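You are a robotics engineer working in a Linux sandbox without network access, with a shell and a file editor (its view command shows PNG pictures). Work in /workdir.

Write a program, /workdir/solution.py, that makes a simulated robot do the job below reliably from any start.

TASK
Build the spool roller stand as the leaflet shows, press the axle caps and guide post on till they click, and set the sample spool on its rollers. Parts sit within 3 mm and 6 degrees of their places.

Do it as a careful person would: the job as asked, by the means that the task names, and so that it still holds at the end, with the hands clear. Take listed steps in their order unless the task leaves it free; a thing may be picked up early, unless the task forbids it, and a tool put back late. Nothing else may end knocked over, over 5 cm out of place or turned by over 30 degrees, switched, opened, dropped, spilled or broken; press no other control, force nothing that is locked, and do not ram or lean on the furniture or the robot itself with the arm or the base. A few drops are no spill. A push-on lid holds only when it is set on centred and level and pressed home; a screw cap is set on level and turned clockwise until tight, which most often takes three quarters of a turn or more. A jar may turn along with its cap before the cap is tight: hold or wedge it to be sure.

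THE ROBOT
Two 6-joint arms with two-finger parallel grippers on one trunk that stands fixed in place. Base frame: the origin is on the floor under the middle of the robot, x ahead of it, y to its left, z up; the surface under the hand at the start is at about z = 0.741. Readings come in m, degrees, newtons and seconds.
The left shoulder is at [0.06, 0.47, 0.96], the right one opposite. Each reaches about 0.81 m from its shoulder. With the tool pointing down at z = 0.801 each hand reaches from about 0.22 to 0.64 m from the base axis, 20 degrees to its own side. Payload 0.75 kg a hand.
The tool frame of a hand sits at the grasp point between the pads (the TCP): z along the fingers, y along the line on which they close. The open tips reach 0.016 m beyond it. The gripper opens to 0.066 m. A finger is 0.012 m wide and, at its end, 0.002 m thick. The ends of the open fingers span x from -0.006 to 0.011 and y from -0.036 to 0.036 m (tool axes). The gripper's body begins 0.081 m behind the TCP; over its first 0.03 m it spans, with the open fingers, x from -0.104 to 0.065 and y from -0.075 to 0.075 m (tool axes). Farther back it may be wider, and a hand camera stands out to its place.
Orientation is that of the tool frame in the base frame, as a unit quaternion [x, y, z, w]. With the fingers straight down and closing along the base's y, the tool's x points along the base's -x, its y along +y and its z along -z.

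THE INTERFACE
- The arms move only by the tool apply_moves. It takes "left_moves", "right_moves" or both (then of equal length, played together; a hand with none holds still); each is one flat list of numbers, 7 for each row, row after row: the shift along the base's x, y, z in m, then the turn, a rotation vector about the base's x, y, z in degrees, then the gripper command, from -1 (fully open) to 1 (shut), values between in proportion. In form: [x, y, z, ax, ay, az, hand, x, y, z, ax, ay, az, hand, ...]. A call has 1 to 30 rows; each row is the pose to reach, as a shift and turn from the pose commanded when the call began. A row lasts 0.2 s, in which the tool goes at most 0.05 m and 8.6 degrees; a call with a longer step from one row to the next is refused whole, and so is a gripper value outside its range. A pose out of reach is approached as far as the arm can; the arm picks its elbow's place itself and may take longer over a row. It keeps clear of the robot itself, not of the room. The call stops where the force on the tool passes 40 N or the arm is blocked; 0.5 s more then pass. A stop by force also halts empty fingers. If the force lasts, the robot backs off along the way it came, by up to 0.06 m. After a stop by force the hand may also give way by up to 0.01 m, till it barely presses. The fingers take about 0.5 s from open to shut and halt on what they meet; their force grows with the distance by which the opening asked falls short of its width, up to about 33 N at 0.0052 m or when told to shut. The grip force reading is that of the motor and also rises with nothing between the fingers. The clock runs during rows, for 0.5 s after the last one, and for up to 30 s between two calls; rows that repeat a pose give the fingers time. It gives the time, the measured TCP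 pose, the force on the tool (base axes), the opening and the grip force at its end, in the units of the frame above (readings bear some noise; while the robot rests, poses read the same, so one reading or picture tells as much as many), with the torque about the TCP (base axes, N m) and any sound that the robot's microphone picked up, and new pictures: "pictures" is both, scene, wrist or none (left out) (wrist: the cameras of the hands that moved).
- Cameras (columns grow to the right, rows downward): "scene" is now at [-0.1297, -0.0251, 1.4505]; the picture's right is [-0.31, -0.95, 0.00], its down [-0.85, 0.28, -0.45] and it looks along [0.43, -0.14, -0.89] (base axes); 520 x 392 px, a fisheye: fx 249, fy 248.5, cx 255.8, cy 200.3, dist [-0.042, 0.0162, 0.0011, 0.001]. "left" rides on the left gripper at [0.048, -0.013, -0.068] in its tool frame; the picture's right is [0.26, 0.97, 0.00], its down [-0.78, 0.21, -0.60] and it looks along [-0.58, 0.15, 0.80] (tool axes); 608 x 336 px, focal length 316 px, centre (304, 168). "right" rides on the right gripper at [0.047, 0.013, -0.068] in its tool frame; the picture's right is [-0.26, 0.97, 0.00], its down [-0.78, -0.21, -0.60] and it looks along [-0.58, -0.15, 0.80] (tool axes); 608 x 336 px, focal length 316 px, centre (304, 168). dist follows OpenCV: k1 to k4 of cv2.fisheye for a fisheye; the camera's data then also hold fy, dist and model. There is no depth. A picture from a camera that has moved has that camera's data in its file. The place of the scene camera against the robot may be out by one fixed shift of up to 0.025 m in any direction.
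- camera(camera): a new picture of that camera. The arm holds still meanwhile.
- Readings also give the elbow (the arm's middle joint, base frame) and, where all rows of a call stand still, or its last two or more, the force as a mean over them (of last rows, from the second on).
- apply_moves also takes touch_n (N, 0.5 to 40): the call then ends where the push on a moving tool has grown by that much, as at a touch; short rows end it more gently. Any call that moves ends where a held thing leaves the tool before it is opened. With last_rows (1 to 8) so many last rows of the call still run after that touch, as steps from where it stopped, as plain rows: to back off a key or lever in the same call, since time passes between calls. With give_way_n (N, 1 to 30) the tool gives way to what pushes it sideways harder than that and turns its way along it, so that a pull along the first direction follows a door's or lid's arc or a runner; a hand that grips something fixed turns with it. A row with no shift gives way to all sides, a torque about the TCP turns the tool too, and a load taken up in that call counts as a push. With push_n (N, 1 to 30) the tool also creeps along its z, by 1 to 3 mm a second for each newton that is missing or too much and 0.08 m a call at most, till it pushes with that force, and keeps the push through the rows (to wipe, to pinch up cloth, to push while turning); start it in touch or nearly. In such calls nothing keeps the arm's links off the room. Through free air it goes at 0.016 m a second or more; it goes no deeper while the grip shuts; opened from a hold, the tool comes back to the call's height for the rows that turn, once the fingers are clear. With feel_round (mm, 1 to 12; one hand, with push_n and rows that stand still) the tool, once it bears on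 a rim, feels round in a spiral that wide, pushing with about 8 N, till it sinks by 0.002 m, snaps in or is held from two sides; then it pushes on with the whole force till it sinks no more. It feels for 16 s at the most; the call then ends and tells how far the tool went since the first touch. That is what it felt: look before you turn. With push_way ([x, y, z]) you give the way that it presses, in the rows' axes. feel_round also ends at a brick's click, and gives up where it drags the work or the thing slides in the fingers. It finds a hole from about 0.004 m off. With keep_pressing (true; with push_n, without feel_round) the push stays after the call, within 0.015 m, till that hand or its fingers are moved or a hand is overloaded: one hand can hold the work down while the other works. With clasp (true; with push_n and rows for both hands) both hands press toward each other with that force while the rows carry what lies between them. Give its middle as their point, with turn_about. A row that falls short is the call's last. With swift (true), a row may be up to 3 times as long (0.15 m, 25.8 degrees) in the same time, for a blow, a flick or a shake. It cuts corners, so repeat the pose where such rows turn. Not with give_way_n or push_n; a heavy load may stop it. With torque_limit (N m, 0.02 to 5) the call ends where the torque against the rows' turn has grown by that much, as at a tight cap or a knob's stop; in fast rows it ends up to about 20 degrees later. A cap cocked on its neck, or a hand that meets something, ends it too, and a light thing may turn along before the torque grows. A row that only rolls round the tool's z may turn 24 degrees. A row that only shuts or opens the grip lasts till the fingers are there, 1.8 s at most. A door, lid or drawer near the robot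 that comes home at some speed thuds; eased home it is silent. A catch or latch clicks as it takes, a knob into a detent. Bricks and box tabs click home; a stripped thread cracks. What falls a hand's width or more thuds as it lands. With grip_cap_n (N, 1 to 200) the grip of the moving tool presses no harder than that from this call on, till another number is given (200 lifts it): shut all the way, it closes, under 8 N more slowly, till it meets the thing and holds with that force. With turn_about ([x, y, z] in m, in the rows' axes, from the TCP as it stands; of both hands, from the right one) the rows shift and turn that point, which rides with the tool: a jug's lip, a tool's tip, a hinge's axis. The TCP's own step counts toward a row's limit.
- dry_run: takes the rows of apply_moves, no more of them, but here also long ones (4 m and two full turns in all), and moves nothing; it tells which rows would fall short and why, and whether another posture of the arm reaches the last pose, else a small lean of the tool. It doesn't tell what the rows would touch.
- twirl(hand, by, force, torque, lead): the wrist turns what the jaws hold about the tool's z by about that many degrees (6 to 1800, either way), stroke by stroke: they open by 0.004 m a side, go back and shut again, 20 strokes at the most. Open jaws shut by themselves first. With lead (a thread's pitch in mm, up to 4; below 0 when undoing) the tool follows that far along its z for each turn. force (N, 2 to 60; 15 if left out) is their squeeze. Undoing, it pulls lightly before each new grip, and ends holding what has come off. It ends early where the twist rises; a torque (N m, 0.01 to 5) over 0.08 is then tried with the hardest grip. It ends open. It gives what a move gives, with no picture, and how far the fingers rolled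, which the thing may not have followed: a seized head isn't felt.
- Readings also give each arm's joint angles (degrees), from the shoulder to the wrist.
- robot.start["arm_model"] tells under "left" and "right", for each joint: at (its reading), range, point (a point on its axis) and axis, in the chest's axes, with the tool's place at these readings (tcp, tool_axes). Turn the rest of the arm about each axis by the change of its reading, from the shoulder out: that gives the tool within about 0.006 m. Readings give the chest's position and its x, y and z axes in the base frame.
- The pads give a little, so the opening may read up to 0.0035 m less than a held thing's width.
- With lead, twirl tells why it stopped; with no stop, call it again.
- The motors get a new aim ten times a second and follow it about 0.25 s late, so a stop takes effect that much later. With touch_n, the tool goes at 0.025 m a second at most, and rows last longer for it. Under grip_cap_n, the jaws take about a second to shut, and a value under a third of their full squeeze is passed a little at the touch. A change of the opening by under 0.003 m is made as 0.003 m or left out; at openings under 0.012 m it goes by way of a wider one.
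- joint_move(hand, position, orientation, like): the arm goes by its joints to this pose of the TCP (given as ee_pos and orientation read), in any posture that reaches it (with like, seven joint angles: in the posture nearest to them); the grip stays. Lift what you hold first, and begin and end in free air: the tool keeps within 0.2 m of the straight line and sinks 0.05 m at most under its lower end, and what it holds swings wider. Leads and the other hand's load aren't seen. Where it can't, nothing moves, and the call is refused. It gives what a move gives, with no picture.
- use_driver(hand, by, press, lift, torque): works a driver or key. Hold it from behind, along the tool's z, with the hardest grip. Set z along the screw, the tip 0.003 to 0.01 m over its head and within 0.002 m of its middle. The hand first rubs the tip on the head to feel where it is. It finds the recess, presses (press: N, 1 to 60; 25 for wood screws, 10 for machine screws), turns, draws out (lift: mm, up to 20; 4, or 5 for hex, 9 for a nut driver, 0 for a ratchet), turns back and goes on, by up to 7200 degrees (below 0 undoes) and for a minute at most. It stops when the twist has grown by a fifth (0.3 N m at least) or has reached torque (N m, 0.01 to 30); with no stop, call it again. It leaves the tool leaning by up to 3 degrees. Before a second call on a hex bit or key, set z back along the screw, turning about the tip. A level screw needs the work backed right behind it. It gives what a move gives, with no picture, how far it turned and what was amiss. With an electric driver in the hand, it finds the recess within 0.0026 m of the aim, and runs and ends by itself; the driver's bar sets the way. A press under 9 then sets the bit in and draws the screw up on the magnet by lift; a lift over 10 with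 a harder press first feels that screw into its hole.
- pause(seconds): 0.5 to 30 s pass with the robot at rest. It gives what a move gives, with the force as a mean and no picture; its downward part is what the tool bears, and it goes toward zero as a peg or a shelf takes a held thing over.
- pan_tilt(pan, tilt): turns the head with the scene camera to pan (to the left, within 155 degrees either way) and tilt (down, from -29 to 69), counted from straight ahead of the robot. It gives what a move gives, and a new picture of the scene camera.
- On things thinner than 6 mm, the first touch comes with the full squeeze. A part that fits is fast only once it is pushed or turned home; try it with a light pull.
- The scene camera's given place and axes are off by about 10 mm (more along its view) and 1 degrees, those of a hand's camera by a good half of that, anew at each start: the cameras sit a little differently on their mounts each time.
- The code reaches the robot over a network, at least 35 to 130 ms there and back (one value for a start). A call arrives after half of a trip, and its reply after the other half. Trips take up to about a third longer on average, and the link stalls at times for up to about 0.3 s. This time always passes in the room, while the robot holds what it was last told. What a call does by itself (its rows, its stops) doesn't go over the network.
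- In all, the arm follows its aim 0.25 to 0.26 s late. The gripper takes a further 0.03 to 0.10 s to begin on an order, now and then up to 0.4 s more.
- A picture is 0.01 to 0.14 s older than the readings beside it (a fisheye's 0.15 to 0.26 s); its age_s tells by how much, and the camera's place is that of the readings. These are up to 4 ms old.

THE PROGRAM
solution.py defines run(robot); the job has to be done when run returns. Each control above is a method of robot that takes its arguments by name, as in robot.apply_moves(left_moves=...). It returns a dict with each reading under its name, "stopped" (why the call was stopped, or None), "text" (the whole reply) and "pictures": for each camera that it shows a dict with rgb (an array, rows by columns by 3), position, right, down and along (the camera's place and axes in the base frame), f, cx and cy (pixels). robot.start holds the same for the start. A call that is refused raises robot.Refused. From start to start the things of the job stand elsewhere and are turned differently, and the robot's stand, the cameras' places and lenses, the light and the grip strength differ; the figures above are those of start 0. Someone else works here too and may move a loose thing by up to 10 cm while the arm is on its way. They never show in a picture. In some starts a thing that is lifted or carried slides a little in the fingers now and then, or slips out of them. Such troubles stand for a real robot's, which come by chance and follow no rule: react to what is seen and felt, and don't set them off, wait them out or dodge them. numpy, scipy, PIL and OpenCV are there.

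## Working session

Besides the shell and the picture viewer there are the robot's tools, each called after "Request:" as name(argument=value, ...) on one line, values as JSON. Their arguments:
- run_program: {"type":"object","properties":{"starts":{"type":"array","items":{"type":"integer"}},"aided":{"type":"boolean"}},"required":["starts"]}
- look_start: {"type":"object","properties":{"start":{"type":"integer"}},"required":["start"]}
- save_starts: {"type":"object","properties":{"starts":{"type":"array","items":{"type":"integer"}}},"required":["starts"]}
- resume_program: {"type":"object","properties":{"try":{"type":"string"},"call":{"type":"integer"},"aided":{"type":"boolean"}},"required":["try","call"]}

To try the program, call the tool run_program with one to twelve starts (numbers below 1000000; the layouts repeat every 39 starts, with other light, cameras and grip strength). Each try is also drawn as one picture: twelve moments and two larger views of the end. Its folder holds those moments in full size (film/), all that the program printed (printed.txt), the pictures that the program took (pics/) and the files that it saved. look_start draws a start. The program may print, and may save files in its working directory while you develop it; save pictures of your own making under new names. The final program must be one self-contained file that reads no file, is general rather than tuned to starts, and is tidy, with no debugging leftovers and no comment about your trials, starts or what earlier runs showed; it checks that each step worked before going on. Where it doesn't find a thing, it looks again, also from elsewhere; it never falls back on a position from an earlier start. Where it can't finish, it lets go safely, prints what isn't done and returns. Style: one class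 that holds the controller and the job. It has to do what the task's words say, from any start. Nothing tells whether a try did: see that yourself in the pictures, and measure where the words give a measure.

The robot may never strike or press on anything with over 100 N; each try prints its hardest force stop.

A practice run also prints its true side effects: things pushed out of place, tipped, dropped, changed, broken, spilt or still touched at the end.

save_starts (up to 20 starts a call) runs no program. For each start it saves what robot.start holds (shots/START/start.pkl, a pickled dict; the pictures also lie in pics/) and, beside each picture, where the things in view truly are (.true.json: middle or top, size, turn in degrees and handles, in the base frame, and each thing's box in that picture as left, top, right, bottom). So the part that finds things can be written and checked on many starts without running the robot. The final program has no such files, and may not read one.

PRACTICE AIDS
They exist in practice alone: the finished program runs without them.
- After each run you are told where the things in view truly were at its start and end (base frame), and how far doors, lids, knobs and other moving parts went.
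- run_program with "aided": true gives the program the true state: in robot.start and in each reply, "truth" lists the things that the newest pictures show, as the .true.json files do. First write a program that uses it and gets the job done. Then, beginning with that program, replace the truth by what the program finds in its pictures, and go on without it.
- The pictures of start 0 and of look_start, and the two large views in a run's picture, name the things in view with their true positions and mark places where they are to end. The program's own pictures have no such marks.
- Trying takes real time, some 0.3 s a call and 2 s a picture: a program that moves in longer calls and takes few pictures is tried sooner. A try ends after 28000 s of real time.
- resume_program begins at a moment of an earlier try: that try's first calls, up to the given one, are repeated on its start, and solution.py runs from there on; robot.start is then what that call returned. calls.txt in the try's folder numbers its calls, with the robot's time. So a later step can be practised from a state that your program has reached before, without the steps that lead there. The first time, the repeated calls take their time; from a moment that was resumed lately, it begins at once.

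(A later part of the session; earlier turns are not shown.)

```bash
cd /workdir && wc -l src/* && cat src/10_head.py src/20_arm.py src/30_solids.py src/40_parts.py
```

```text
   73 src/10_head.py
  108 src/20_arm.py
   91 src/30_solids.py
  178 src/40_parts.py
  238 src/50_vision.py
   96 src/60_plan.py
  168 src/70_control.py
  233 src/72_look.py
  392 src/74_handle.py
  111 src/76_job.py
 1688 total
"""Builds the spool roller stand with two arms.

The hand cameras fit solid models of the parts to their pictures, so every grasp and every
insertion is aimed by what the hand sees, not by what its motors read. Lengths are in metres and
angles in radians; the solid models are written in millimetres.
"""
from functools import cache, partial
from itertools import product, tee
from types import SimpleNamespace as Record

import cv2
import numpy as np
from numpy.linalg import inv, norm
from scipy.linalg import block_diag
from scipy.spatial.transform import Rotation

MM = 0.001
DEG = np.pi / 180
X, Y, Z = np.eye(3)
HANDS = ('left', 'right')


# ---------------------------------------------------------------- poses

def pose(shift=(0, 0, 0), turn=(0, 0, 0)):
    """The 4 x 4 matrix of a rotation vector followed by a shift."""
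    T = np.eye(4)
    T[:3, :3] = cv2.Rodrigues(np.array(turn, float))[0]
    T[:3, 3] = shift
    return T


def nudge(step):
    """The pose of six numbers: a shift and a rotation vector."""
    return pose(step[:3], step[3:])


def twist(T):
    """The shift and rotation vector of a pose."""
    return np.r_[T[:3, 3], Rotation.from_matrix(T[:3, :3]).as_rotvec()]


def apply(T, points):
    return np.asarray(points) @ T[:3, :3].T + T[:3, 3]


def gap(A, B):
    """Shift and turn that lead from pose A to pose B, in the axes that both are given in."""
    return np.r_[B[:3, 3] - A[:3, 3], twist(B @ inv(A))[3:]]


def moved(T, step):
    """Pose T shifted, and turned about its own origin, in the axes that it is given in."""
    result = pose(turn=step[3:]) @ T
    result[:3, 3] = T[:3, 3] + step[:3]
    return result


def frame(origin, z, y):
    """The pose with this z axis whose y axis lies nearest to the given one."""
    x = unit(np.cross(y, z))
    return np.vstack([np.c_[x, np.cross(unit(z), x), unit(z), origin], [0, 0, 0, 1]])


def turns(axis, count):
    """So many evenly spaced turns about an axis."""
    return np.array([pose(turn=axis * 2 * np.pi * k / count) for k in range(count)])


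def unit(v):
    return v / (norm(v, axis=-1, keepdims=True) + 1e-12)


# ---------------------------------------------------------------- the arms

SHOULDER = {'left': np.array([0.06, 0.47, 0.96]), 'right': np.array([0.06, -0.47, 0.96])}
LINKS = np.array([[0, 0, 0], [0, 0, 0], [0.05955, 0, 0.3], [0, 0, 0.3], [0, 0, 0], [0, 0, 0]])
AXES = np.array([Z, Y, Y, Z, Y, Z])
TOOL_LENGTH = 0.19974
JOINT_SIGNS = {'left': np.array([-1, 1, 1, -1, 1, -1]), 'right': np.ones(6)}
JOINT_LOW = np.radians([-120, -80, 30, -130, 14, -168])
JOINT_HIGH = np.radians([120, 66, 165, 130, 122, 168])
STIFFNESS = np.array([1.25, 4.7, 3.8, 1.2, 1.85, 0.25]) / DEG


def chain(side, q):
    """The frames of the six joints and of the tool."""
    frames, T = [], pose(SHOULDER[side])
    for link, axis, angle in zip(LINKS, AXES, q):
        T = T @ pose(link, axis * angle)
        frames.append(T)
    return np.array(frames + [T @ pose(Z * TOOL_LENGTH)])


def forward(side, q):
    return chain(side, q)[6]


def jacobian(side, q, point):
    """The shift and turn that each joint gives to a point that rides with the tool."""
    frames = chain(side, q)[:6]
    axes = np.einsum('jab,jb->ja', frames[:, :3, :3], AXES)
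    return np.hstack([np.cross(axes, point - frames[:, :3, 3]), axes]).T


def sag(side, q):
    """How far the arm's own weight bends each joint."""
    frames = chain(side, q)
    limbs = [unit(frames[2, :3, 3] - frames[1, :3, 3]), frames[2, :3, 2], frames[6, :3, 2]]
    moments = [[0, 5.6, 0, 0, 0, 0], [0, 2.1, 2.1, 0, 0, 0], [0, 0.5, 0.5, 0.5, 0.5, 0]]
    return (np.cross(limbs, -Z) @ jacobian(side, q, 0)[3:] * moments).sum(0) / STIFFNESS


def wrench(force, offset=(0, 0, 0)):
    """A force that acts at an offset from the fingertips, with its moment about them."""
    return np.r_[force, np.cross(offset, force)]


def lead(side, q, push):
    """How far the motors must lead the joints to bear the arm and to exert a wrench."""
    return jacobian(side, q, apply(forward(side, q), FINGERTIPS)).T @ push / STIFFNESS - sag(side, q)


def strength(side, point, way):
    """The most newtons with which the soft waist joint lets an arm push at a point."""
    return 7 * DEG * STIFFNESS[0] / max(abs(np.cross(point - SHOULDER[side], way)[2]), 0.28)


def friction(side, q):
    """How far each joint trails its motor when it slides."""
    return np.radians([0.28, 0.27, 0.2, 0.08, 0.08, 0.24]) + abs(sag(side, q)) * [0, 0.38, 0.38, 0, 0, 0]


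def softness(side, q, way):
    """How far the fingertips yield along a direction for each newton."""
    return ((way @ jacobian(side, q, apply(forward(side, q), FINGERTIPS))[:3]) ** 2 / STIFFNESS).sum()


def inverse(side, T):
    """Joint angles, elbow up and wrist unflipped, for a tool pose or an array of them."""
    wrist = T[..., :3, 3] - TOOL_LENGTH * T[..., :3, 2] - SHOULDER[side]
    upper, lower, span = norm(LINKS[2]), norm(LINKS[3]), norm(wrist, axis=-1)
    crook = np.arctan2(LINKS[2, 0], LINKS[2, 2])
    waist = np.arctan2(wrist[..., 1], wrist[..., 0])
    shoulder = np.arccos(wrist[..., 2] / span) - crook - np.arccos(
        np.clip((span ** 2 + upper ** 2 - lower ** 2) / (2 * span * upper), -1, 1))
    elbow = crook + np.arccos(np.clip((span ** 2 - upper ** 2 - lower ** 2) / (2 * upper * lower), -1, 1))
    pitch = shoulder + elbow
    forearm = np.stack([np.cos(waist) * np.sin(pitch), np.sin(waist) * np.sin(pitch), np.cos(pitch)], -1)
    hinge = np.stack([-np.sin(waist), np.cos(waist), 0 * waist], -1)
    R = np.stack([np.cross(hinge, forearm), hinge, forearm], -2) @ T[..., :3, :3]
    return np.stack([waist, shoulder, elbow, np.arctan2(R[..., 1, 2], R[..., 0, 2]),
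                     np.arccos(np.clip(R[..., 2, 2], -1, 1)), np.arctan2(R[..., 2, 1], -R[..., 2, 0])], -1)


def strain(side, T):
    """How awkward tool poses are: stretched, leaning or near a joint's end. Infinite out of reach."""
    q = inverse(side, T)
    leeway = np.minimum(q - JOINT_LOW, JOINT_HIGH - q).min(-1)
    cramps = [(70 * DEG - q[..., 2]) / (28 * DEG), 1.5 - q[..., 4] / (20 * DEG), 1.5 - leeway / (8 * DEG)]
    cost = (np.maximum(cramps, 0) ** 2).sum(0) + 0.05 * (q[..., 3] ** 2 + q[..., 5] ** 2) + 2 * (1 + T[..., 2, 2])
    return np.where(leeway > 0, cost, np.inf)


def row_count(side, a, b):
    """How many rows of a moderate length lead from one set of joint angles to another."""
    tools = [forward(side, q) for q in np.linspace(a, b, 7)]
    steps = np.array([gap(T, U) for T, U in zip(tools, tools[1:])]).reshape(6, 2, 3)
    return 6 * (norm(steps, axis=2) / [40 * MM, 7.5 * DEG]).max()


def read_joints(side, reply):
    """The joint readings, sharpened by the finer reading of the tool's pose."""
    q = np.radians(np.delete(reply[side + '_joint angles'], 2)) * JOINT_SIGNS[side]
    tool = pose(reply[side + '_ee_pos'], Rotation.from_quat(reply[side + '_orientation']).as_rotvec())
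    weight = np.repeat([1 / (0.07 * MM), 1 / (0.05 * DEG)], 3)
    rows = np.vstack([jacobian(side, q, tool[:3, 3]) * weight[:, None], np.eye(6) / (0.035 * DEG)])
    misfit = np.r_[gap(forward(side, q), tool) * weight, np.zeros(6)]
    return q + np.linalg.lstsq(rows, misfit, rcond=None)[0]


# ---------------------------------------------------------------- solid models

def prism(axis, low, high, outline, far_outline=None):
    """A convex solid between two outlines across an axis, as its two rings of corners."""
    rings = (low, outline), (high, outline if far_outline is None else far_outline)
    return np.vstack([np.insert(np.array(ring, float), axis, at, axis=1) for at, ring in rings])


def rectangle(a0, a1, b0, b1):
    return [(a0, b0), (a1, b0), (a1, b1), (a0, b1)]


def box(x0, x1, y0, y1, z0, z1):
    return prism(2, z0, z1, rectangle(x0, x1, y0, y1))


def polygon(radius, corners=24):
    angles = np.arange(corners) * 2 * np.pi / corners
    return radius * np.c_[np.cos(angles), np.sin(angles)]


def cylinder(radius, low, high, far_radius=None, corners=24):
    """A cylinder or cone along x."""
    return prism(0, low, high, polygon(radius, corners), polygon(far_radius or radius, corners))


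def make_shape(spacing, **solids_by_colour):
    """The union of convex solids: their bounding planes, and points along the edges that lie bare."""
    solids, colours, planes, edges = [], [], [], []
    for colour, group in solids_by_colour.items():
        for corners in group:
            corners, n = corners * MM, len(corners) // 2
            ring = np.arange(n)
            after = (ring + 1) % n
            a, b, c = corners[np.vstack([np.c_[ring, after, after + n], ring[:3] * n // 3, ring[:3] * n // 3 + n]).T]
            normals = unit(np.cross(unit(b - a), unit(c - a)))
            normals *= np.sign(((a - corners.mean(0)) * normals).sum(1))[:, None]
            for i, j in zip(ring, after):
                for start, end, face in (i, i + n, ring[i - 1]), (i, j, n), (i + n, j + n, n + 1):
                    run = corners[end] - corners[start]
                    count = max(1, int(norm(run) / (spacing * MM)))
                    edges += [np.r_[corners[start] + run * (k + 0.5) / count, unit(run), normals[i], normals[face],
                                    len(solids)] for k in range(count)]
            planes.append(np.c_[normals, -(normals * a).sum(1)])
            solids.append(corners)
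            colours.append(colour)
    shape = Record(spacing=spacing * MM, solids=solids, colours=np.array(colours), corners=np.vstack(solids),
                   planes=np.vstack(planes).astype(np.float32), starts=np.cumsum([0] + [len(p) for p in planes[:-1]]))
    shape.radius, shape.low, shape.high = norm(shape.corners, axis=1).max(), shape.corners.min(0), shape.corners.max(0)
    points, runs, one, other, solid = np.split(np.array(edges), [3, 6, 9, 12], axis=1)
    bare = np.ones(len(points), bool)
    for face, beyond in (one, other), (other, one):
        outward = unit(beyond - face * (face * beyond).sum(1, keepdims=True))
        bare &= distance(shape, points + 0.1 * MM * outward - 0.002 * MM * face) > 0
    shape.points, shape.runs, shape.faces = points[bare], runs[bare], np.array([one[bare], other[bare]])
    shape.paint = shape.colours[solid[bare, 0].astype(int)]
    return shape


def distance(shape, points):
    """About how far points lie outside a shape; negative inside."""
    heights = points.astype(np.float32) @ shape.planes[:, :3].T + shape.planes[:, 3]
    return np.maximum.reduceat(heights, shape.starts, axis=-1).min(-1)


def touches(shape, points, margin):
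    """Whether any of the points comes within a margin of a shape."""
    near = points[((points > shape.low - margin) & (points < shape.high + margin)).all(1)]
    return len(near) > 0 and distance(shape, near).min() < margin


def collide(shape, T, other, U, margin):
    """Whether two shapes at their poses come within a margin of each other."""
    sides = (shape, other, inv(T) @ U), (other, shape, inv(U) @ T)
    for a, b, relative in sides:
        corners = apply(relative, b.corners)
        if (corners.min(0) > a.high + margin).any() or (corners.max(0) < a.low - margin).any():
            return False
    return any(touches(a, apply(relative, b.points), margin) for a, b, relative in sides)


def cast(shape, eye, points):
    """The share of the way from the eye to each point at which the ray enters the shape, or infinity."""
    slopes = (points - eye).astype(np.float32) @ shape.planes[:, :3].T
    slopes[slopes == 0] = 1e-12
    shares = -(shape.planes[:, :3] @ eye + shape.planes[:, 3] + 0.02 * MM).astype(np.float32) / slopes
    enter = np.maximum.reduceat(np.where(slopes < 0, shares, 0), shape.starts, axis=1)
    leave = np.minimum.reduceat(np.where(slopes > 0, shares, np.inf), shape.starts, axis=1)
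    return np.where(enter < leave, enter, np.inf).min(1)


# ---------------------------------------------------------------- the hand and the kit

FINGERTIPS = np.array([3.7, 0, 16]) * MM


def finger_solids(opening):
    tip = prism(2, -36, 16, rectangle(-19.97, 19.07, 5.14, 24.61), rectangle(-1.26, 8.73, 0, 1.56))
    root = prism(1, 5.1, 27, [(19, -36), (30, -51), (33, -60), (30, -70), (-31, -70), (-20, -36)])
    return [[(solid + Y * opening / 2) * [1, side, 1] for side in (1, -1)] for solid in (tip, root)]


@cache
def finger_shape(opening):
    """The fingers as the hand's camera sees them, at an opening in millimetres."""
    tips, roots = finger_solids(opening)
    return make_shape(1.5, black=tips, unseen=roots)


@cache
def hand_shapes(opening):
    """The fingers and, with room to spare, the camera, rail, bracket and wrist."""
    body = [box(30, 67, -27, 27, -110, -63), box(-35, 35, -81, 81, -135, -66), box(-108, 0, -30, 30, -130, -77),
            prism(2, -240, -110, polygon(48, 8))]
    return [make_shape(3, black=sum(finger_solids(opening), [])), make_shape(8, black=body)]


def vee(thickness, length, height, mouth, bottom):
    """A V block across x; the first, second and fourth measures are halves."""
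    return [prism(0, -thickness, thickness, [(0, 3), (s * length, 3), (s * length, height), (s * mouth, height),
                                             (0, bottom)]) for s in (1, -1)]


def pocket():
    """A V block between two notched and chamfered walls."""
    wall = np.array([(3.92, 3), (6.83, 3), (6.83, 25), (5.25, 25), (3.92, 21.16)])
    return (vee(3.92, 16.16, 21.66, 13.25, 8) + [box(s * 3.92, s * 6.83, -5.57, 5.57, 3, 17.67) for s in (1, -1)]
            + [prism(1, e * 5.57, e * 16.16, wall * [s, 1]) for e, s in product((1, -1), repeat=2)])


def socket():
    wall = np.array([(6.25, 3), (9.43, 3), (9.43, 17.69), (7.33, 17.69), (6.25, 16.19)])
    return [prism(axis, -9.43, 9.43, wall * [s, 1]) - Y * 67.05 for axis, s in product((0, 1), (1, -1))]


def pairs(solids, x, ys, z=0):
    """Copies of solids on both sides of the middle, in rows."""
    return [solid + [s * x, y, z] for solid, s, y in product(solids, (1, -1), ys)]


def at(x=0, y=0, z=0, turn=(0, 0, 0)):
    """A pose in millimetres and degrees."""
    return pose(np.array([x, y, z]) * MM, np.radians(turn))


def pinches(point, closing, width, leans, beyond=0, cost=0, spare=9, ways=(1, -1)):
    """Grips from above that close on a point, lean about the closing line and reach beyond the point."""
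    grips = []
    for lean, way in product(leans, ways):
        along = apply(pose(turn=closing * lean * DEG), -Z)
        tool = frame((point + along * beyond) * MM, along, way * closing) @ pose(-FINGERTIPS)
        grips.append(Record(tool=tool, width=width * MM, opening=round(width + spare), cost=cost))
    return grips


def vice(hook, butt, lean, way, out):
    """The tool pose with one fingertip at a hook and the other so far out from a part's end when that is home."""
    outer = butt + X * np.sign(butt[0]) * out
    closing = unit(outer - hook)
    along = apply(pose(turn=closing * lean * DEG), closing * closing[2] - Z)
    return frame((outer + hook) / 2, along, way * closing) @ pose(-FINGERTIPS)


def vices(hook, butt, lean, out, cost=0):
    """The grips that squeeze a part, which stands so far out, toward something on the stand."""
    shut, ends = norm(np.subtract(butt, hook)), np.array([hook, butt]) * MM
    return [Record(tool=vice(*ends, lean, way, out * MM), at=partial(vice, *ends, lean, way), shut=shut * MM,
                   opening=min(66, round(shut + out + 7)), cost=cost) for way in (1, -1)]


def head_vices(y):
    """The vices between the V block under a roller and the axle's head."""
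    return [grip for side in (1, -1)
            for grip in vices((14, y + 12.6 * side, 9.5), (58, y + 2 * side, 12), -40 * side, 16)]


def flange_vices(y, x, radius):
    """The vices between a roller's far flange and a point beyond it, so far from the axle."""
    return [grip for lean in range(-30, 31, 10) for grip in vices(
        *apply(pose((0, y, 23), X * lean * DEG), [(-26, 0, 12.5), (x, 0, radius)]), -lean, 2, (lean / 25) ** 2)]


def pocket_holds(y):
    """The grips on a far pocket that leave the most room for the other hand."""
    return [grip for lean in (36, 42, 48, 54)
            for grip in pinches((-36, y, 13), Y, 32, [-lean], cost=(54 - lean) / 12, spare=8)]


def make_kind(name, colour, shape, rests, grips=(), alike=turns(X, 1), freedom=None, weight=0.2, holds=()):
    """A kind of thing: how it looks, rests on a table and is gripped, which turns leave it alike or are free."""
    return Record(name=name, colour=colour, shape=shape, rests=rests, grips=grips, alike=alike,
                  freedom=alike if freedom is None else freedom, weight=weight, holds=holds)


ROUND = turns(X, 48)
BEARING = make_kind(
    'bearing', 'blue', make_shape(1, steel=[cylinder(10.9, -3.4, 3.4)],
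                                  blue=[cylinder(9.4, s * 3.3, s * 3.5) for s in (1, -1)]),
    rests=[at(z=3.5, turn=Y * 90), at(z=11)], alike=ROUND,
    grips=[grip for beyond, cost in ((-5, 0), (-6, 0.3), (-7, 1))
           for grip in pinches((0, 0, 0), X, 7, [0], beyond, cost, ways=[1])])
ROLLER = make_kind(
    'roller', 'purple', make_shape(1.5, purple=[cylinder(11.86, -25.15, 25.15), cylinder(14.72, 25.15, 27.77),
                                                cylinder(14.72, -27.77, -25.15)]),
    rests=[at(z=15), at(z=28, turn=Y * 90)], alike=ROUND,
    grips=pinches((0, 0, 0), Y, 24, range(-50, 51, 10), 5, ways=[1]))
for two_ended in BEARING, ROLLER:
    two_ended.alike = two_ended.freedom = np.vstack([ROUND, ROUND @ at(turn=Z * 180)])
AXLE = make_kind(
    'axle', 'orange', make_shape(1.5, orange=[cylinder(9.7, 42, 56, corners=6)],
                                 steel=[cylinder(3.7, -52, 42, corners=16), cylinder(1.6, -55.5, -52, 3.7, 16)]),
    rests=[at(z=6.5, turn=Y * -2.8)], alike=turns(X, 6), freedom=ROUND, weight=0.4,
    grips=pinches((49, 0, 0), X, 14, range(-30, 30, 10), -5.2, spare=7))
CAP = make_kind(
    'axle cap', 'black', make_shape(1, black=[cylinder(9.85, -6.16, 6.16, corners=6)]
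                                    + [cylinder(9.85, s * 6.16, s * 6.95, 8.9, 6) for s in (1, -1)]),
    rests=[at(z=8.5), at(z=7, turn=Y * 90), at(z=7, turn=Y * -90)], alike=turns(X, 6), freedom=ROUND,
    grips=pinches((-1.5, 0, 0), Y, 19.5, range(-45, 46, 10), 3))
POST = make_kind(
    'guide post', 'orange', make_shape(1, orange=[box(-6, 6, -6, 6, -32.6, 23.4),
                                                  prism(1, -6.01, 6.01, polygon(9.9)) + Z * 23.4]),
    rests=[at(z=33.5), at(z=6, turn=X * 90), at(z=8.3, turn=Y * 86)], alike=turns(Z, 2),
    grips=pinches((0, 0, 8), Y, 12, range(-50, 51, 10), spare=14))
SPOOL = make_kind(
    'spool', 'green', make_shape(4, black=[cylinder(70, s * 20.2, s * 22.5, corners=48) for s in (1, -1)],
                                 green=[cylinder(57, -20.2, 20.2, corners=48)]),
    rests=[at(z=70)], alike=ROUND, weight=2.5, grips=pinches((0, 0, 0), X, 45, [0], -38, spare=20))
BASE = make_kind(
    'base', 'yellow', make_shape(2, yellow=[box(-42.6, 42.6, -79.6, 79.6, 2.26, 4.68)] + socket() + pairs(
        pocket(), 35.95, (-20, 60)) + pairs(vee(3.06, 13.96, 16.73, 10.92, 5.6), 17.05, (-20, 60))),
    rests=[at()], weight=0.8,
    grips=[grip for point, closing, width, cost in (
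        ((0, -67, 11), X, 19, 0.6), ((0, -67, 11), Y, 19, 0.3), ((36, -20, 12), X, 14, 0), ((-36, -20, 12), X, 14, 0),
        ((36, -20, 13), Y, 32, 0), ((-36, -20, 13), Y, 32, 0), ((36, 60, 12), X, 14, 0.5), ((-36, 60, 12), X, 14, 0.5),
        ((36, 60, 13), Y, 32, 0.3), ((-36, 60, 13), Y, 32, 0.3))
        for grip in pinches(point, closing, width, range(-48, 49, 12), cost=cost, spare=8)])
BEARING_RACK = make_kind(
    'bearing rack', 'purple', make_shape(2.5, grey=[box(-75.3, 75.3, -130.2, 130.2, 1, 3)] + pairs(
        pocket(), 36, (-105, -40), -4) + pairs(vee(3.06, 13.96, 16.73, 10.92, 5.6), 17.05, (30, 100), -1.1)),
    rests=[at()], holds=[(BEARING, at(x, y, 20)) for y in (-105, -40) for x in (36, -36)]
    + [(ROLLER, at(0, y, 22)) for y in (30, 100)])
AXLE_RACK = make_kind(
    'axle rack', 'green', make_shape(2.5, grey=[box(-75.5, 75.5, -125.2, 125.2, 1, 3)]
                                     + pairs(vee(3, 9, 19.1, 6, 12.8), 30, (-108, -55))),
    rests=[at()], holds=[(AXLE, at(3, y, 18)) for y in (-108, -55)] + [(SPOOL, at(0, 53.3, 74))])
LEAFLET = make_shape(20, unseen=[prism(0, -450, 450, [(0, 0), (250, 0), (250, 280), (180, 280)])])


def make_step(kind, seat, way, depth, nose=0 * X, short=0, presses=(), holds=(), ratchets=()):
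    """A step of the leaflet: a part's seat on the base, the way out of it and how far out the part is free.

    The part goes in nose first, while the other hand steadies the base by one of the holds, and is let
    go so far short of its seat. One of the presses then drives it home, helped by one of the ratchets.
    """
    return Record(kind=kind, seat=seat, way=way, depth=depth * MM, nose=nose * MM, short=short * MM,
                  presses=presses, holds=holds, ratchets=ratchets)


ROWS = 60, -20
STEPS = [
    *(make_step(BEARING, at(x, y, 24), Z, 13) for y in ROWS for x in (36, -36)),
    *(make_step(ROLLER, at(0, y, 23), Z, 18) for y in ROWS),
    *(make_step(AXLE, at(1, y, 23.8), X, 95, -52 * X, 18, head_vices(y), pocket_holds(y),
                flange_vices(y, -38.5, 8)) for y in ROWS),
    *(make_step(CAP, at(-51.5, y, 24), -X, 11, 4 * X, 1, flange_vices(y, -58, 4)) for y in ROWS),
    make_step(POST, at(0, -67, 38.5), Z, 13, -33 * Z, 1, pinches((0, -67, 76), Y, 0, range(-20, 21, 10), spare=0)),
    make_step(SPOOL, at(0, 20, 96), Z, 10)]
```

View /workdir/v/a.png

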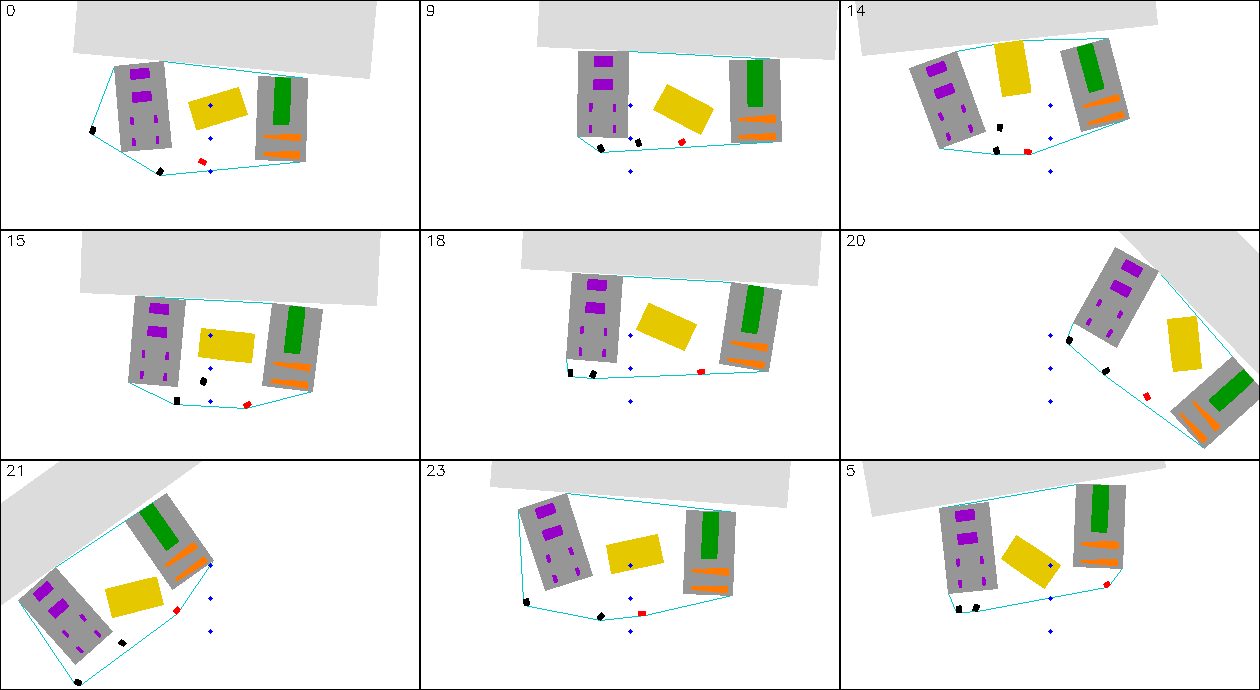

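```bash
cd /workdir && cat src/60_plan.py src/70_control.py src/76_job.py
```

```text
# ---------------------------------------------------------------- planning

BACK_OFF = pose(-Z * 45 * MM)
LIFT = Z * 32 * MM
RUN_UP = 8 * MM


def hand_bodies(tool, opening):
    return [(shape, tool) for shape in hand_shapes(opening)]


def is_clear(side, tool, opening, obstacles, table, margin=0.5 * MM, loads=()):
    """Whether hand, forearm and loads keep a margin from the table and from (shape, pose) obstacles."""
    bodies = hand_bodies(tool, opening) + [(shape, tool @ T) for shape, T in loads]
    if min(apply(T, shape.corners)[:, 2].min() for shape, T in bodies) < table + margin:
        return False
    forearm = np.linspace(*chain(side, inverse(side, tool))[2:4, :3, 3], 12)
    return not any(any(collide(shape, T, other, U, margin) for shape, T in bodies)
                   or touches(other, apply(inv(U), forearm), 45 * MM) for other, U in obstacles)


def make_station(kind, poses, way_out, table, obstacles, seat=()):
    """A place where a thing is gripped or let go in any of these poses, with the strain of each hand and grip.

    The bodies of the seat may touch the thing, but not the hand.
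    """
    tools = poses @ np.array([grip.tool for grip in kind.grips])[:, None]
    upright = tools[..., 2, 2] < -0.5
    way = np.array([tools[upright], tools[upright] @ BACK_OFF, pose(way_out) @ tools[upright]])
    costs = np.full((2,) + upright.shape, np.inf)
    costs[:, upright] = [strain(side, way).max(0) for side in HANDS]
    return Record(kind=kind, poses=poses, way_out=way_out, table=table, obstacles=obstacles, seat=list(seat),
                  costs=costs, checked=np.zeros(costs.shape, bool))


def serves(side, grip, T, station):
    """Whether the hand gets to and from a thing at pose T, both empty and with the thing."""
    tool, shape, bodies = T @ grip.tool, station.kind.shape, station.seat + station.obstacles
    carried = [pose(station.way_out * share) @ tool for share in (1, 0.5)]
    loads = [(shape, inv(grip.tool))] if station.way_out.any() else []
    return (is_clear(side, carried[0], grip.opening, station.obstacles, station.table, 4 * MM, loads)
            and all(is_clear(side, U, grip.opening, bodies + [(shape, T)], station.table) for U in (tool, tool @ BACK_OFF))
            and all(is_clear(side, U, grip.opening, bodies, station.table) for U in carried))


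def grip_costs(*stations):
    """For each hand and grip, the least cost of serving all stations that is not ruled out yet."""
    return sum(station.costs.min(2) for station in stations) + [grip.cost for grip in stations[0].kind.grips]


def choose_grip(*stations, limit=np.inf):
    """The best hand and grip that serve all stations, with the thing's pose at each; or None."""
    while True:
        costs = grip_costs(*stations)
        hand, number = np.unravel_index(costs.argmin(), costs.shape)
        plan = Record(cost=costs.min(), side=HANDS[hand], grip=stations[0].kind.grips[number], poses=[])
        if plan.cost >= limit:
            return None
        for station in stations:
            choice = hand, number, station.costs[hand, number].argmin()
            plan.poses.append(station.poses[choice[2]])
            if not (station.checked[choice] or serves(plan.side, plan.grip, plan.poses[-1], station)):
                station.costs[choice] = np.inf
                break
            station.checked[choice] = True
        else:
            return plan


def choose_touch(side, grips, base, obstacles, table, other_hand=()):
    """The easiest of these grips on the stand that a hand has room for, or None."""
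    plans = [Record(side=side, grip=grip, way=base @ grip.tool @ np.array([np.eye(4), BACK_OFF])) for grip in grips]
    for plan in plans:
        plan.cost = strain(side, plan.way).max() - 2 * (1 + plan.way[0, 2, 2]) + plan.grip.cost
    return next((plan for plan in sorted(plans, key=lambda plan: plan.cost) if plan.cost < np.inf
                 and all(is_clear(side, T, plan.grip.opening, other_hand, 0, 6 * MM)
                         and is_clear(side, T, plan.grip.opening, obstacles, table) for T in plan.way)), None)


def free_spots(kind, outline, obstacles, table, pitch, yaws):
    """The poses in which a thing stands apart from all obstacles, with its middle inside an outline."""
    def cells(points):
        return np.clip(points[..., :2] / (2 * MM) + 600, 0, 1199).astype(np.int32)

    inside, taken = np.zeros((2, 1200, 1200), np.uint8)
    cv2.fillConvexPoly(inside, cv2.convexHull(cells(outline)), 1)
    for shape, T in obstacles:
        cv2.fillConvexPoly(taken, cv2.convexHull(cells(apply(T, shape.corners))), 1)
    firm, free = ~grown(1 - inside, 12).T, (grown(inside, 20) & ~grown(taken, 5)).T
    middles = np.array([(x, y, table) for x, y in product(np.arange(-1, 1, pitch), repeat=2)])
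    poses = np.array([pose(middle) @ yaws @ kind.rests[0]
                      for middle in middles[firm[tuple(cells(middles).T)]]]).reshape(-1, 4, 4)
    rim = np.array(list(product(*np.linspace(kind.shape.low, kind.shape.high, 7).T)))
    return np.array([T for T in poses if free[tuple(cells(apply(T, rim)).T)].all()])


# ---------------------------------------------------------------- the controller and the job

OPEN = 66
HOLD_DOWN, TABLE_GRIP = 24, 11
PARKED = {side: at(330, y, 1040, Y * 180) for side, y in zip(HANDS, (420, -420))}
ON_TABLE = certainty((20, 20, 0.3, 0.15, 0.15, 10))
ANYHOW = certainty((30, 30, 30, 5, 5, 10))
IN_PLACE = certainty((3, 3, 0.4, 0.2, 0.2, 3))
SLID = certainty((1, 1, 0.01, 0.01, 0.01, 1))
BETWEEN_HANDS = certainty((0.4, 0.4, 0.3, 0.2, 0.2, 0.2))


class Builder:
    """Moves the arms, keeps track of the things on the table and works through the leaflet."""

    def __init__(self, robot):
        self.robot, self.table, self.things, self.fence, self.snaps = robot, 0.741, [], [], 0
        self.base, self.parts, self.outline, self.done = None, [], None, 0
        self.arms = {}
        for side in HANDS:
            picture = robot.start['pictures'][side]
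            camera = frame(picture['position'], np.array(picture['along']), picture['down'])
            self.arms[side] = Record(
                side=side, mount=inv(forward(side, read_joints(side, robot.start))) @ camera, pose=np.eye(4),
                offset=np.zeros(6), sureness=np.diag(np.radians([1, 0.4, 0.6, 2, 1.5, 3]) ** -2),
                bias=np.zeros(6), drag=np.zeros(6), lessons=0, push=np.zeros(6), opening=OPEN,
                load=None, engaged=False)
        self.read(robot.start)

    # ------------------------------------------------------------ moving

    def other(self, arm):
        return self.arms[HANDS[arm.side == 'left']]

    def read(self, reply):
        self.reply = reply
        self.snaps += 'snap' in reply['text'] or 'click' in reply['text']
        for side, arm in self.arms.items():
            before, arm.q = arm.pose, read_joints(side, reply) + arm.offset
            arm.pose, arm.width = forward(side, arm.q), reply[side + '_grip_width']
            if arm.load:
                self.shift(arm.load, arm.pose @ inv(before) @ arm.load.pose)

    def command(self, arm, q, way):
        """The motor angles that bring the soft joints to q against weight, friction and the wanted push."""
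        push = arm.push + wrench(Z * (arm.load.kind.weight if arm.load else 0))
        return q - arm.offset + lead(arm.side, q, push) + arm.bias + way * (friction(arm.side, q) + arm.drag)

    def aim_at(self, arm, aim):
        """Sends the motors to these angles outright, which is more exact than by rows."""
        T = forward(arm.side, aim)
        self.read(self.robot.joint_move(hand=arm.side, position=T[:3, 3].tolist(),
                                        orientation=Rotation.from_matrix(T[:3, :3]).as_quat().tolist(),
                                        like=self.reply[arm.side + '_joint angles']))
        arm.aim = aim

    def anchor(self, arm):
        """Tells an arm to stay where it is, so that later rows start from a known command."""
        arm.push = np.zeros(6)
        self.aim_at(arm, self.command(arm, arm.q, 0))

    def heed_stop(self, arm):
        stopped = self.reply['stopped']
        if stopped:
            self.anchor(arm)
            self.anchor(self.other(arm))
            raise RuntimeError(stopped)

    def send(self, arm, path):
        """Plays motor angles, a row each."""
        for first in range(0, len(path), 30):
            aims = path[first:first + 30]
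            steps = np.array([gap(forward(arm.side, arm.aim), forward(arm.side, aim)) for aim in aims])
            rows = np.c_[steps[:, :3], steps[:, 3:] / DEG, np.full(len(aims), 1 - 2 * arm.opening / OPEN)]
            self.read(self.robot.apply_moves(**{arm.side + '_moves': rows.ravel().tolist()}))
            arm.aim = aims[-1]
            self.heed_stop(arm)

    def hop(self, arm, aim):
        """Makes a short move."""
        try:
            self.aim_at(arm, aim)
            self.heed_stop(arm)
        except self.robot.Refused:
            self.send(arm, np.linspace(arm.aim, aim, 4 + int(row_count(arm.side, arm.aim, aim)))[1:])

    def drive(self, arm, q, free=True):
        """Moves an arm straight to joint angles. In free air, what it misses by teaches its bias and drag."""
        way = np.sign(q - arm.q) * (abs(q - arm.q) > 0.03 * DEG)
        first, last = self.command(arm, arm.q, way), self.command(arm, q, way)
        rows = row_count(arm.side, first, last)
        if rows > 0.1 and abs(first - arm.aim).max() > 0.5 * DEG:
            self.hop(arm, first)
        if rows < 0.5:
            self.hop(arm, last)
        else:
            shares = (1 - np.cos(np.linspace(0, np.pi, 3 + int(1.6 * rows)))) / 2
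            self.send(arm, first + np.outer(shares[1:], last - first))
            arm.lessons = 0
        if free:
            arm.lessons += 1
            miss = np.clip(q - arm.q, -0.5 * DEG, 0.5 * DEG) / (min(arm.lessons + 3, 9) if rows < 0.5 else 9)
            arm.bias += miss * abs(way)
            arm.drag += 0.6 * miss * way

    def joints_for(self, arm, T, focus):
        """Joint angles for a tool pose. A slight change is made without the elbow, and is exact at the focus."""
        q = inverse(arm.side, T)
        if abs(q[2] - arm.q[2]) < 0.8 * DEG:
            rows = jacobian(arm.side, q, focus) * np.repeat([1, 0.03], 3)[:, None]
            q += (arm.q[2] - q[2]) * np.insert(-np.linalg.pinv(np.delete(rows, 2, 1)) @ rows[:, 2], 2, 1)
        return q

    def glide(self, arm, T, stride=15 * MM, within=np.inf, focus=None, free=True):
        """Moves the tool along a line in strides, then corrects till the focus is within so much of its place."""
        focus = apply(T, FINGERTIPS) if focus is None else focus
        start, step = arm.pose, gap(arm.pose, T)
        for share in np.linspace(0, 1, 2 + int(norm(step[:3]) / stride))[1:]:
            U = moved(start, step * share)
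            self.drive(arm, self.joints_for(arm, U, focus), free)
        for attempt in range(12):
            if norm(apply(arm.pose @ inv(T), focus) - focus) < within * (1 + attempt / 10):
                break
            self.drive(arm, self.joints_for(arm, T, focus), free)

    def route(self, arm, goal):
        """Joint angles along the lowest way to a tool pose that touches nothing, or None."""
        loads = placed(self.group(arm.load), inv(arm.pose) @ arm.load.pose) if arm.load else []
        obstacles = self.bodies(arm.load) + self.fence + self.hand(self.other(arm))
        ends = np.array([apply(T, FINGERTIPS) for T in (arm.pose, goal)])
        for height in 0, 0.08, 0.11, 0.15, 0.2, 0.26, 0.32:
            knots = [arm.q, inverse(arm.side, goal)]
            for T in arm.pose, goal:
                rise = self.table + height - T[2, 3]
                if rise > 0:
                    above = pose(rise * (Z + 0.25 * unit(SHOULDER[arm.side] - T[:3, 3]) * [1, 1, 0])) @ T
                    knots.insert(-1, np.clip(inverse(arm.side, above), JOINT_LOW, JOINT_HIGH))
            tools = (forward(arm.side, q) for a, b in zip(knots, knots[1:])
                     for q in np.linspace(a, b, 2 + int(2 * row_count(arm.side, a, b)))[1:])
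            if all(is_clear(arm.side, T, round(arm.width / MM), obstacles, self.table,
                            min(15 * MM, 0.2 * norm(ends - apply(T, FINGERTIPS), axis=1).min()), loads) for T in tools):
                return knots[1:]
        return None

    def travel(self, arm, goal):
        knots = self.route(arm, goal)
        if knots is None:
            self.glide(arm, pose(LIFT) @ arm.pose)
            knots = self.route(arm, goal)
        if knots is None:
            raise RuntimeError('there is no free way for the hand')
        for q in knots:
            self.drive(arm, q)

    def park(self, arm):
        """Takes an arm out of the way, after the other one if that one hems it in."""
        other = self.other(arm)
        if norm(gap(arm.pose, PARKED[arm.side])) > 0.05:
            if not other.engaged and not self.route(arm, PARKED[arm.side]):
                self.travel(other, PARKED[other.side])
            self.travel(arm, PARKED[arm.side])

    def set_fingers(self, arm, opening):
        """Opens the fingers to so many millimetres; 0 grips."""
        if opening != arm.opening:
            arm.opening = opening
            self.send(arm, [arm.aim] * 3)

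    # ------------------------------------------------------------ the job

    def best_spot(self, numbers):
        """Where on the table the base lets the hands do these steps most easily, or None."""
        picks = {n: self.pick_station(self.parts[n], self.base, *self.parts[:n]) for n in numbers}
        least = {n: choose_grip(picks[n]) for n in numbers}
        numbers = sorted(filter(least.get, numbers), key=lambda n: STEPS[n].kind not in (AXLE, CAP))
        spots = [self.base.pose, *free_spots(BASE, self.outline, self.bodies(self.base), self.table, 0.02, turns(Z, 24))]
        limit, best, bounds = 6, None, np.zeros(len(spots))
        for (k, T), n in product(enumerate(spots), numbers):
            if bounds[k] < limit:
                bounds[k] = max(bounds[k], grip_costs(picks[n], self.seat_station(n, T)).min() - least[n].cost)
        for k in np.argsort(bounds):
            worst = bounds[k]
            for n in numbers:
                if worst < limit:
                    plan = choose_grip(self.step_station(n, spots[k]), picks[n], limit=limit + least[n].cost)
                    worst = max(worst, plan.cost - least[n].cost) if plan else np.inf
                if worst < limit and STEPS[n].presses:
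                    plan = self.pressing(n, spots[k], STEPS[n].ratchets)
                    worst = max(worst, plan.cost) if plan else np.inf
            if worst < limit:
                limit, best = worst - 0.1, spots[k]
        return best

    def bring_within_reach(self, thing, target):
        """If no one grip serves both a thing's place and the target, sets it down where a second grip can."""
        source = self.pick_station(thing)
        direct = choose_grip(source, target)
        limit, best = direct.cost - 3 if direct else np.inf, None
        if limit < 0:
            return
        spots = free_spots(thing.kind, self.outline, self.bodies(thing), self.table, 0.03, turns(Z, 12))
        stops = [self.table_station(thing, T) for T in spots]
        for stop in sorted(stops, key=lambda stop: grip_costs(source, stop).min() + grip_costs(stop, target).min()):
            first = choose_grip(source, stop, limit=limit - grip_costs(stop, target).min())
            second = first and choose_grip(stop, target, limit=limit - first.cost)
            if second:
                limit, best = first.cost + second.cost - 0.2, stop
        if best:
            self.move_to_spot(thing, best.poses[0])

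    def stage_base(self):
        """Puts the base where the hands can do all the steps that remain, or else as many of the next ones as can be."""
        spots = (self.best_spot(range(self.done, end)) for end in range(len(STEPS), self.done, -1))
        spot = next((spot for spot in spots if spot is not None), self.base.pose)
        if spot is not self.base.pose:
            self.bring_within_reach(self.base, self.table_station(self.base, spot))
            self.move_to_spot(self.base, spot)

    def mount(self, number):
        """Looks at how far a step has got and does the next thing that it needs; tells whether it is done."""
        step, thing, out = STEPS[number], self.parts[number], self.seating(number)
        if thing.snapped or (out < 2.5 * MM and step.kind not in (CAP, POST)):
            return True
        if out > (step.short + 2.7 * MM if step.kind is AXLE else step.depth - 4 * MM if step.presses else 0):
            self.put_in(number)
            return False
        snaps, again = self.snaps, thing.pressed
        try:
            if step.kind is CAP and again:
                self.press_home(number - 2, 0)
            thing.pressed = True
            self.press_home(number, out, step.ratchets)
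        finally:
            thing.snapped = step.kind is not AXLE and self.snaps > snaps
        return False

    def free_hands(self):
        """Gets both hands clear after a mishap. A part that is still carried goes back where it came from."""
        for arm in sorted(self.arms.values(), key=lambda arm: bool(arm.load)):
            thing = arm.load
            if thing and not thing.on:
                if arm.width > arm.grip.width - 4 * MM:
                    self.set_down(arm, *arm.source)
                else:
                    thing.lost = True
            if arm.engaged:
                self.release(arm)

    def persist(self, action, tries):
        """Repeats an action till it reports success, clearing up after each mishap."""
        trouble = None
        for _ in range(tries):
            try:
                if trouble:
                    self.free_hands()
                    self.confirm(self.base)
                trouble = None
                if action():
                    return
            except (RuntimeError, self.robot.Refused) as error:
                trouble = error
                print('trouble:', self.done, error)
        raise RuntimeError(trouble or 'it does not go home')

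    def prepare(self):
        self.survey()
        self.stage_base()
        self.calibrate_arms(0.2, 0.08, 4)

    def build(self):
        self.prepare()
        for self.done in range(self.done, len(STEPS)):
            self.persist(partial(self.mount, self.done), 7)
        for arm in self.arms.values():
            self.park(arm)


def run(robot):
    Builder(robot).build()
```

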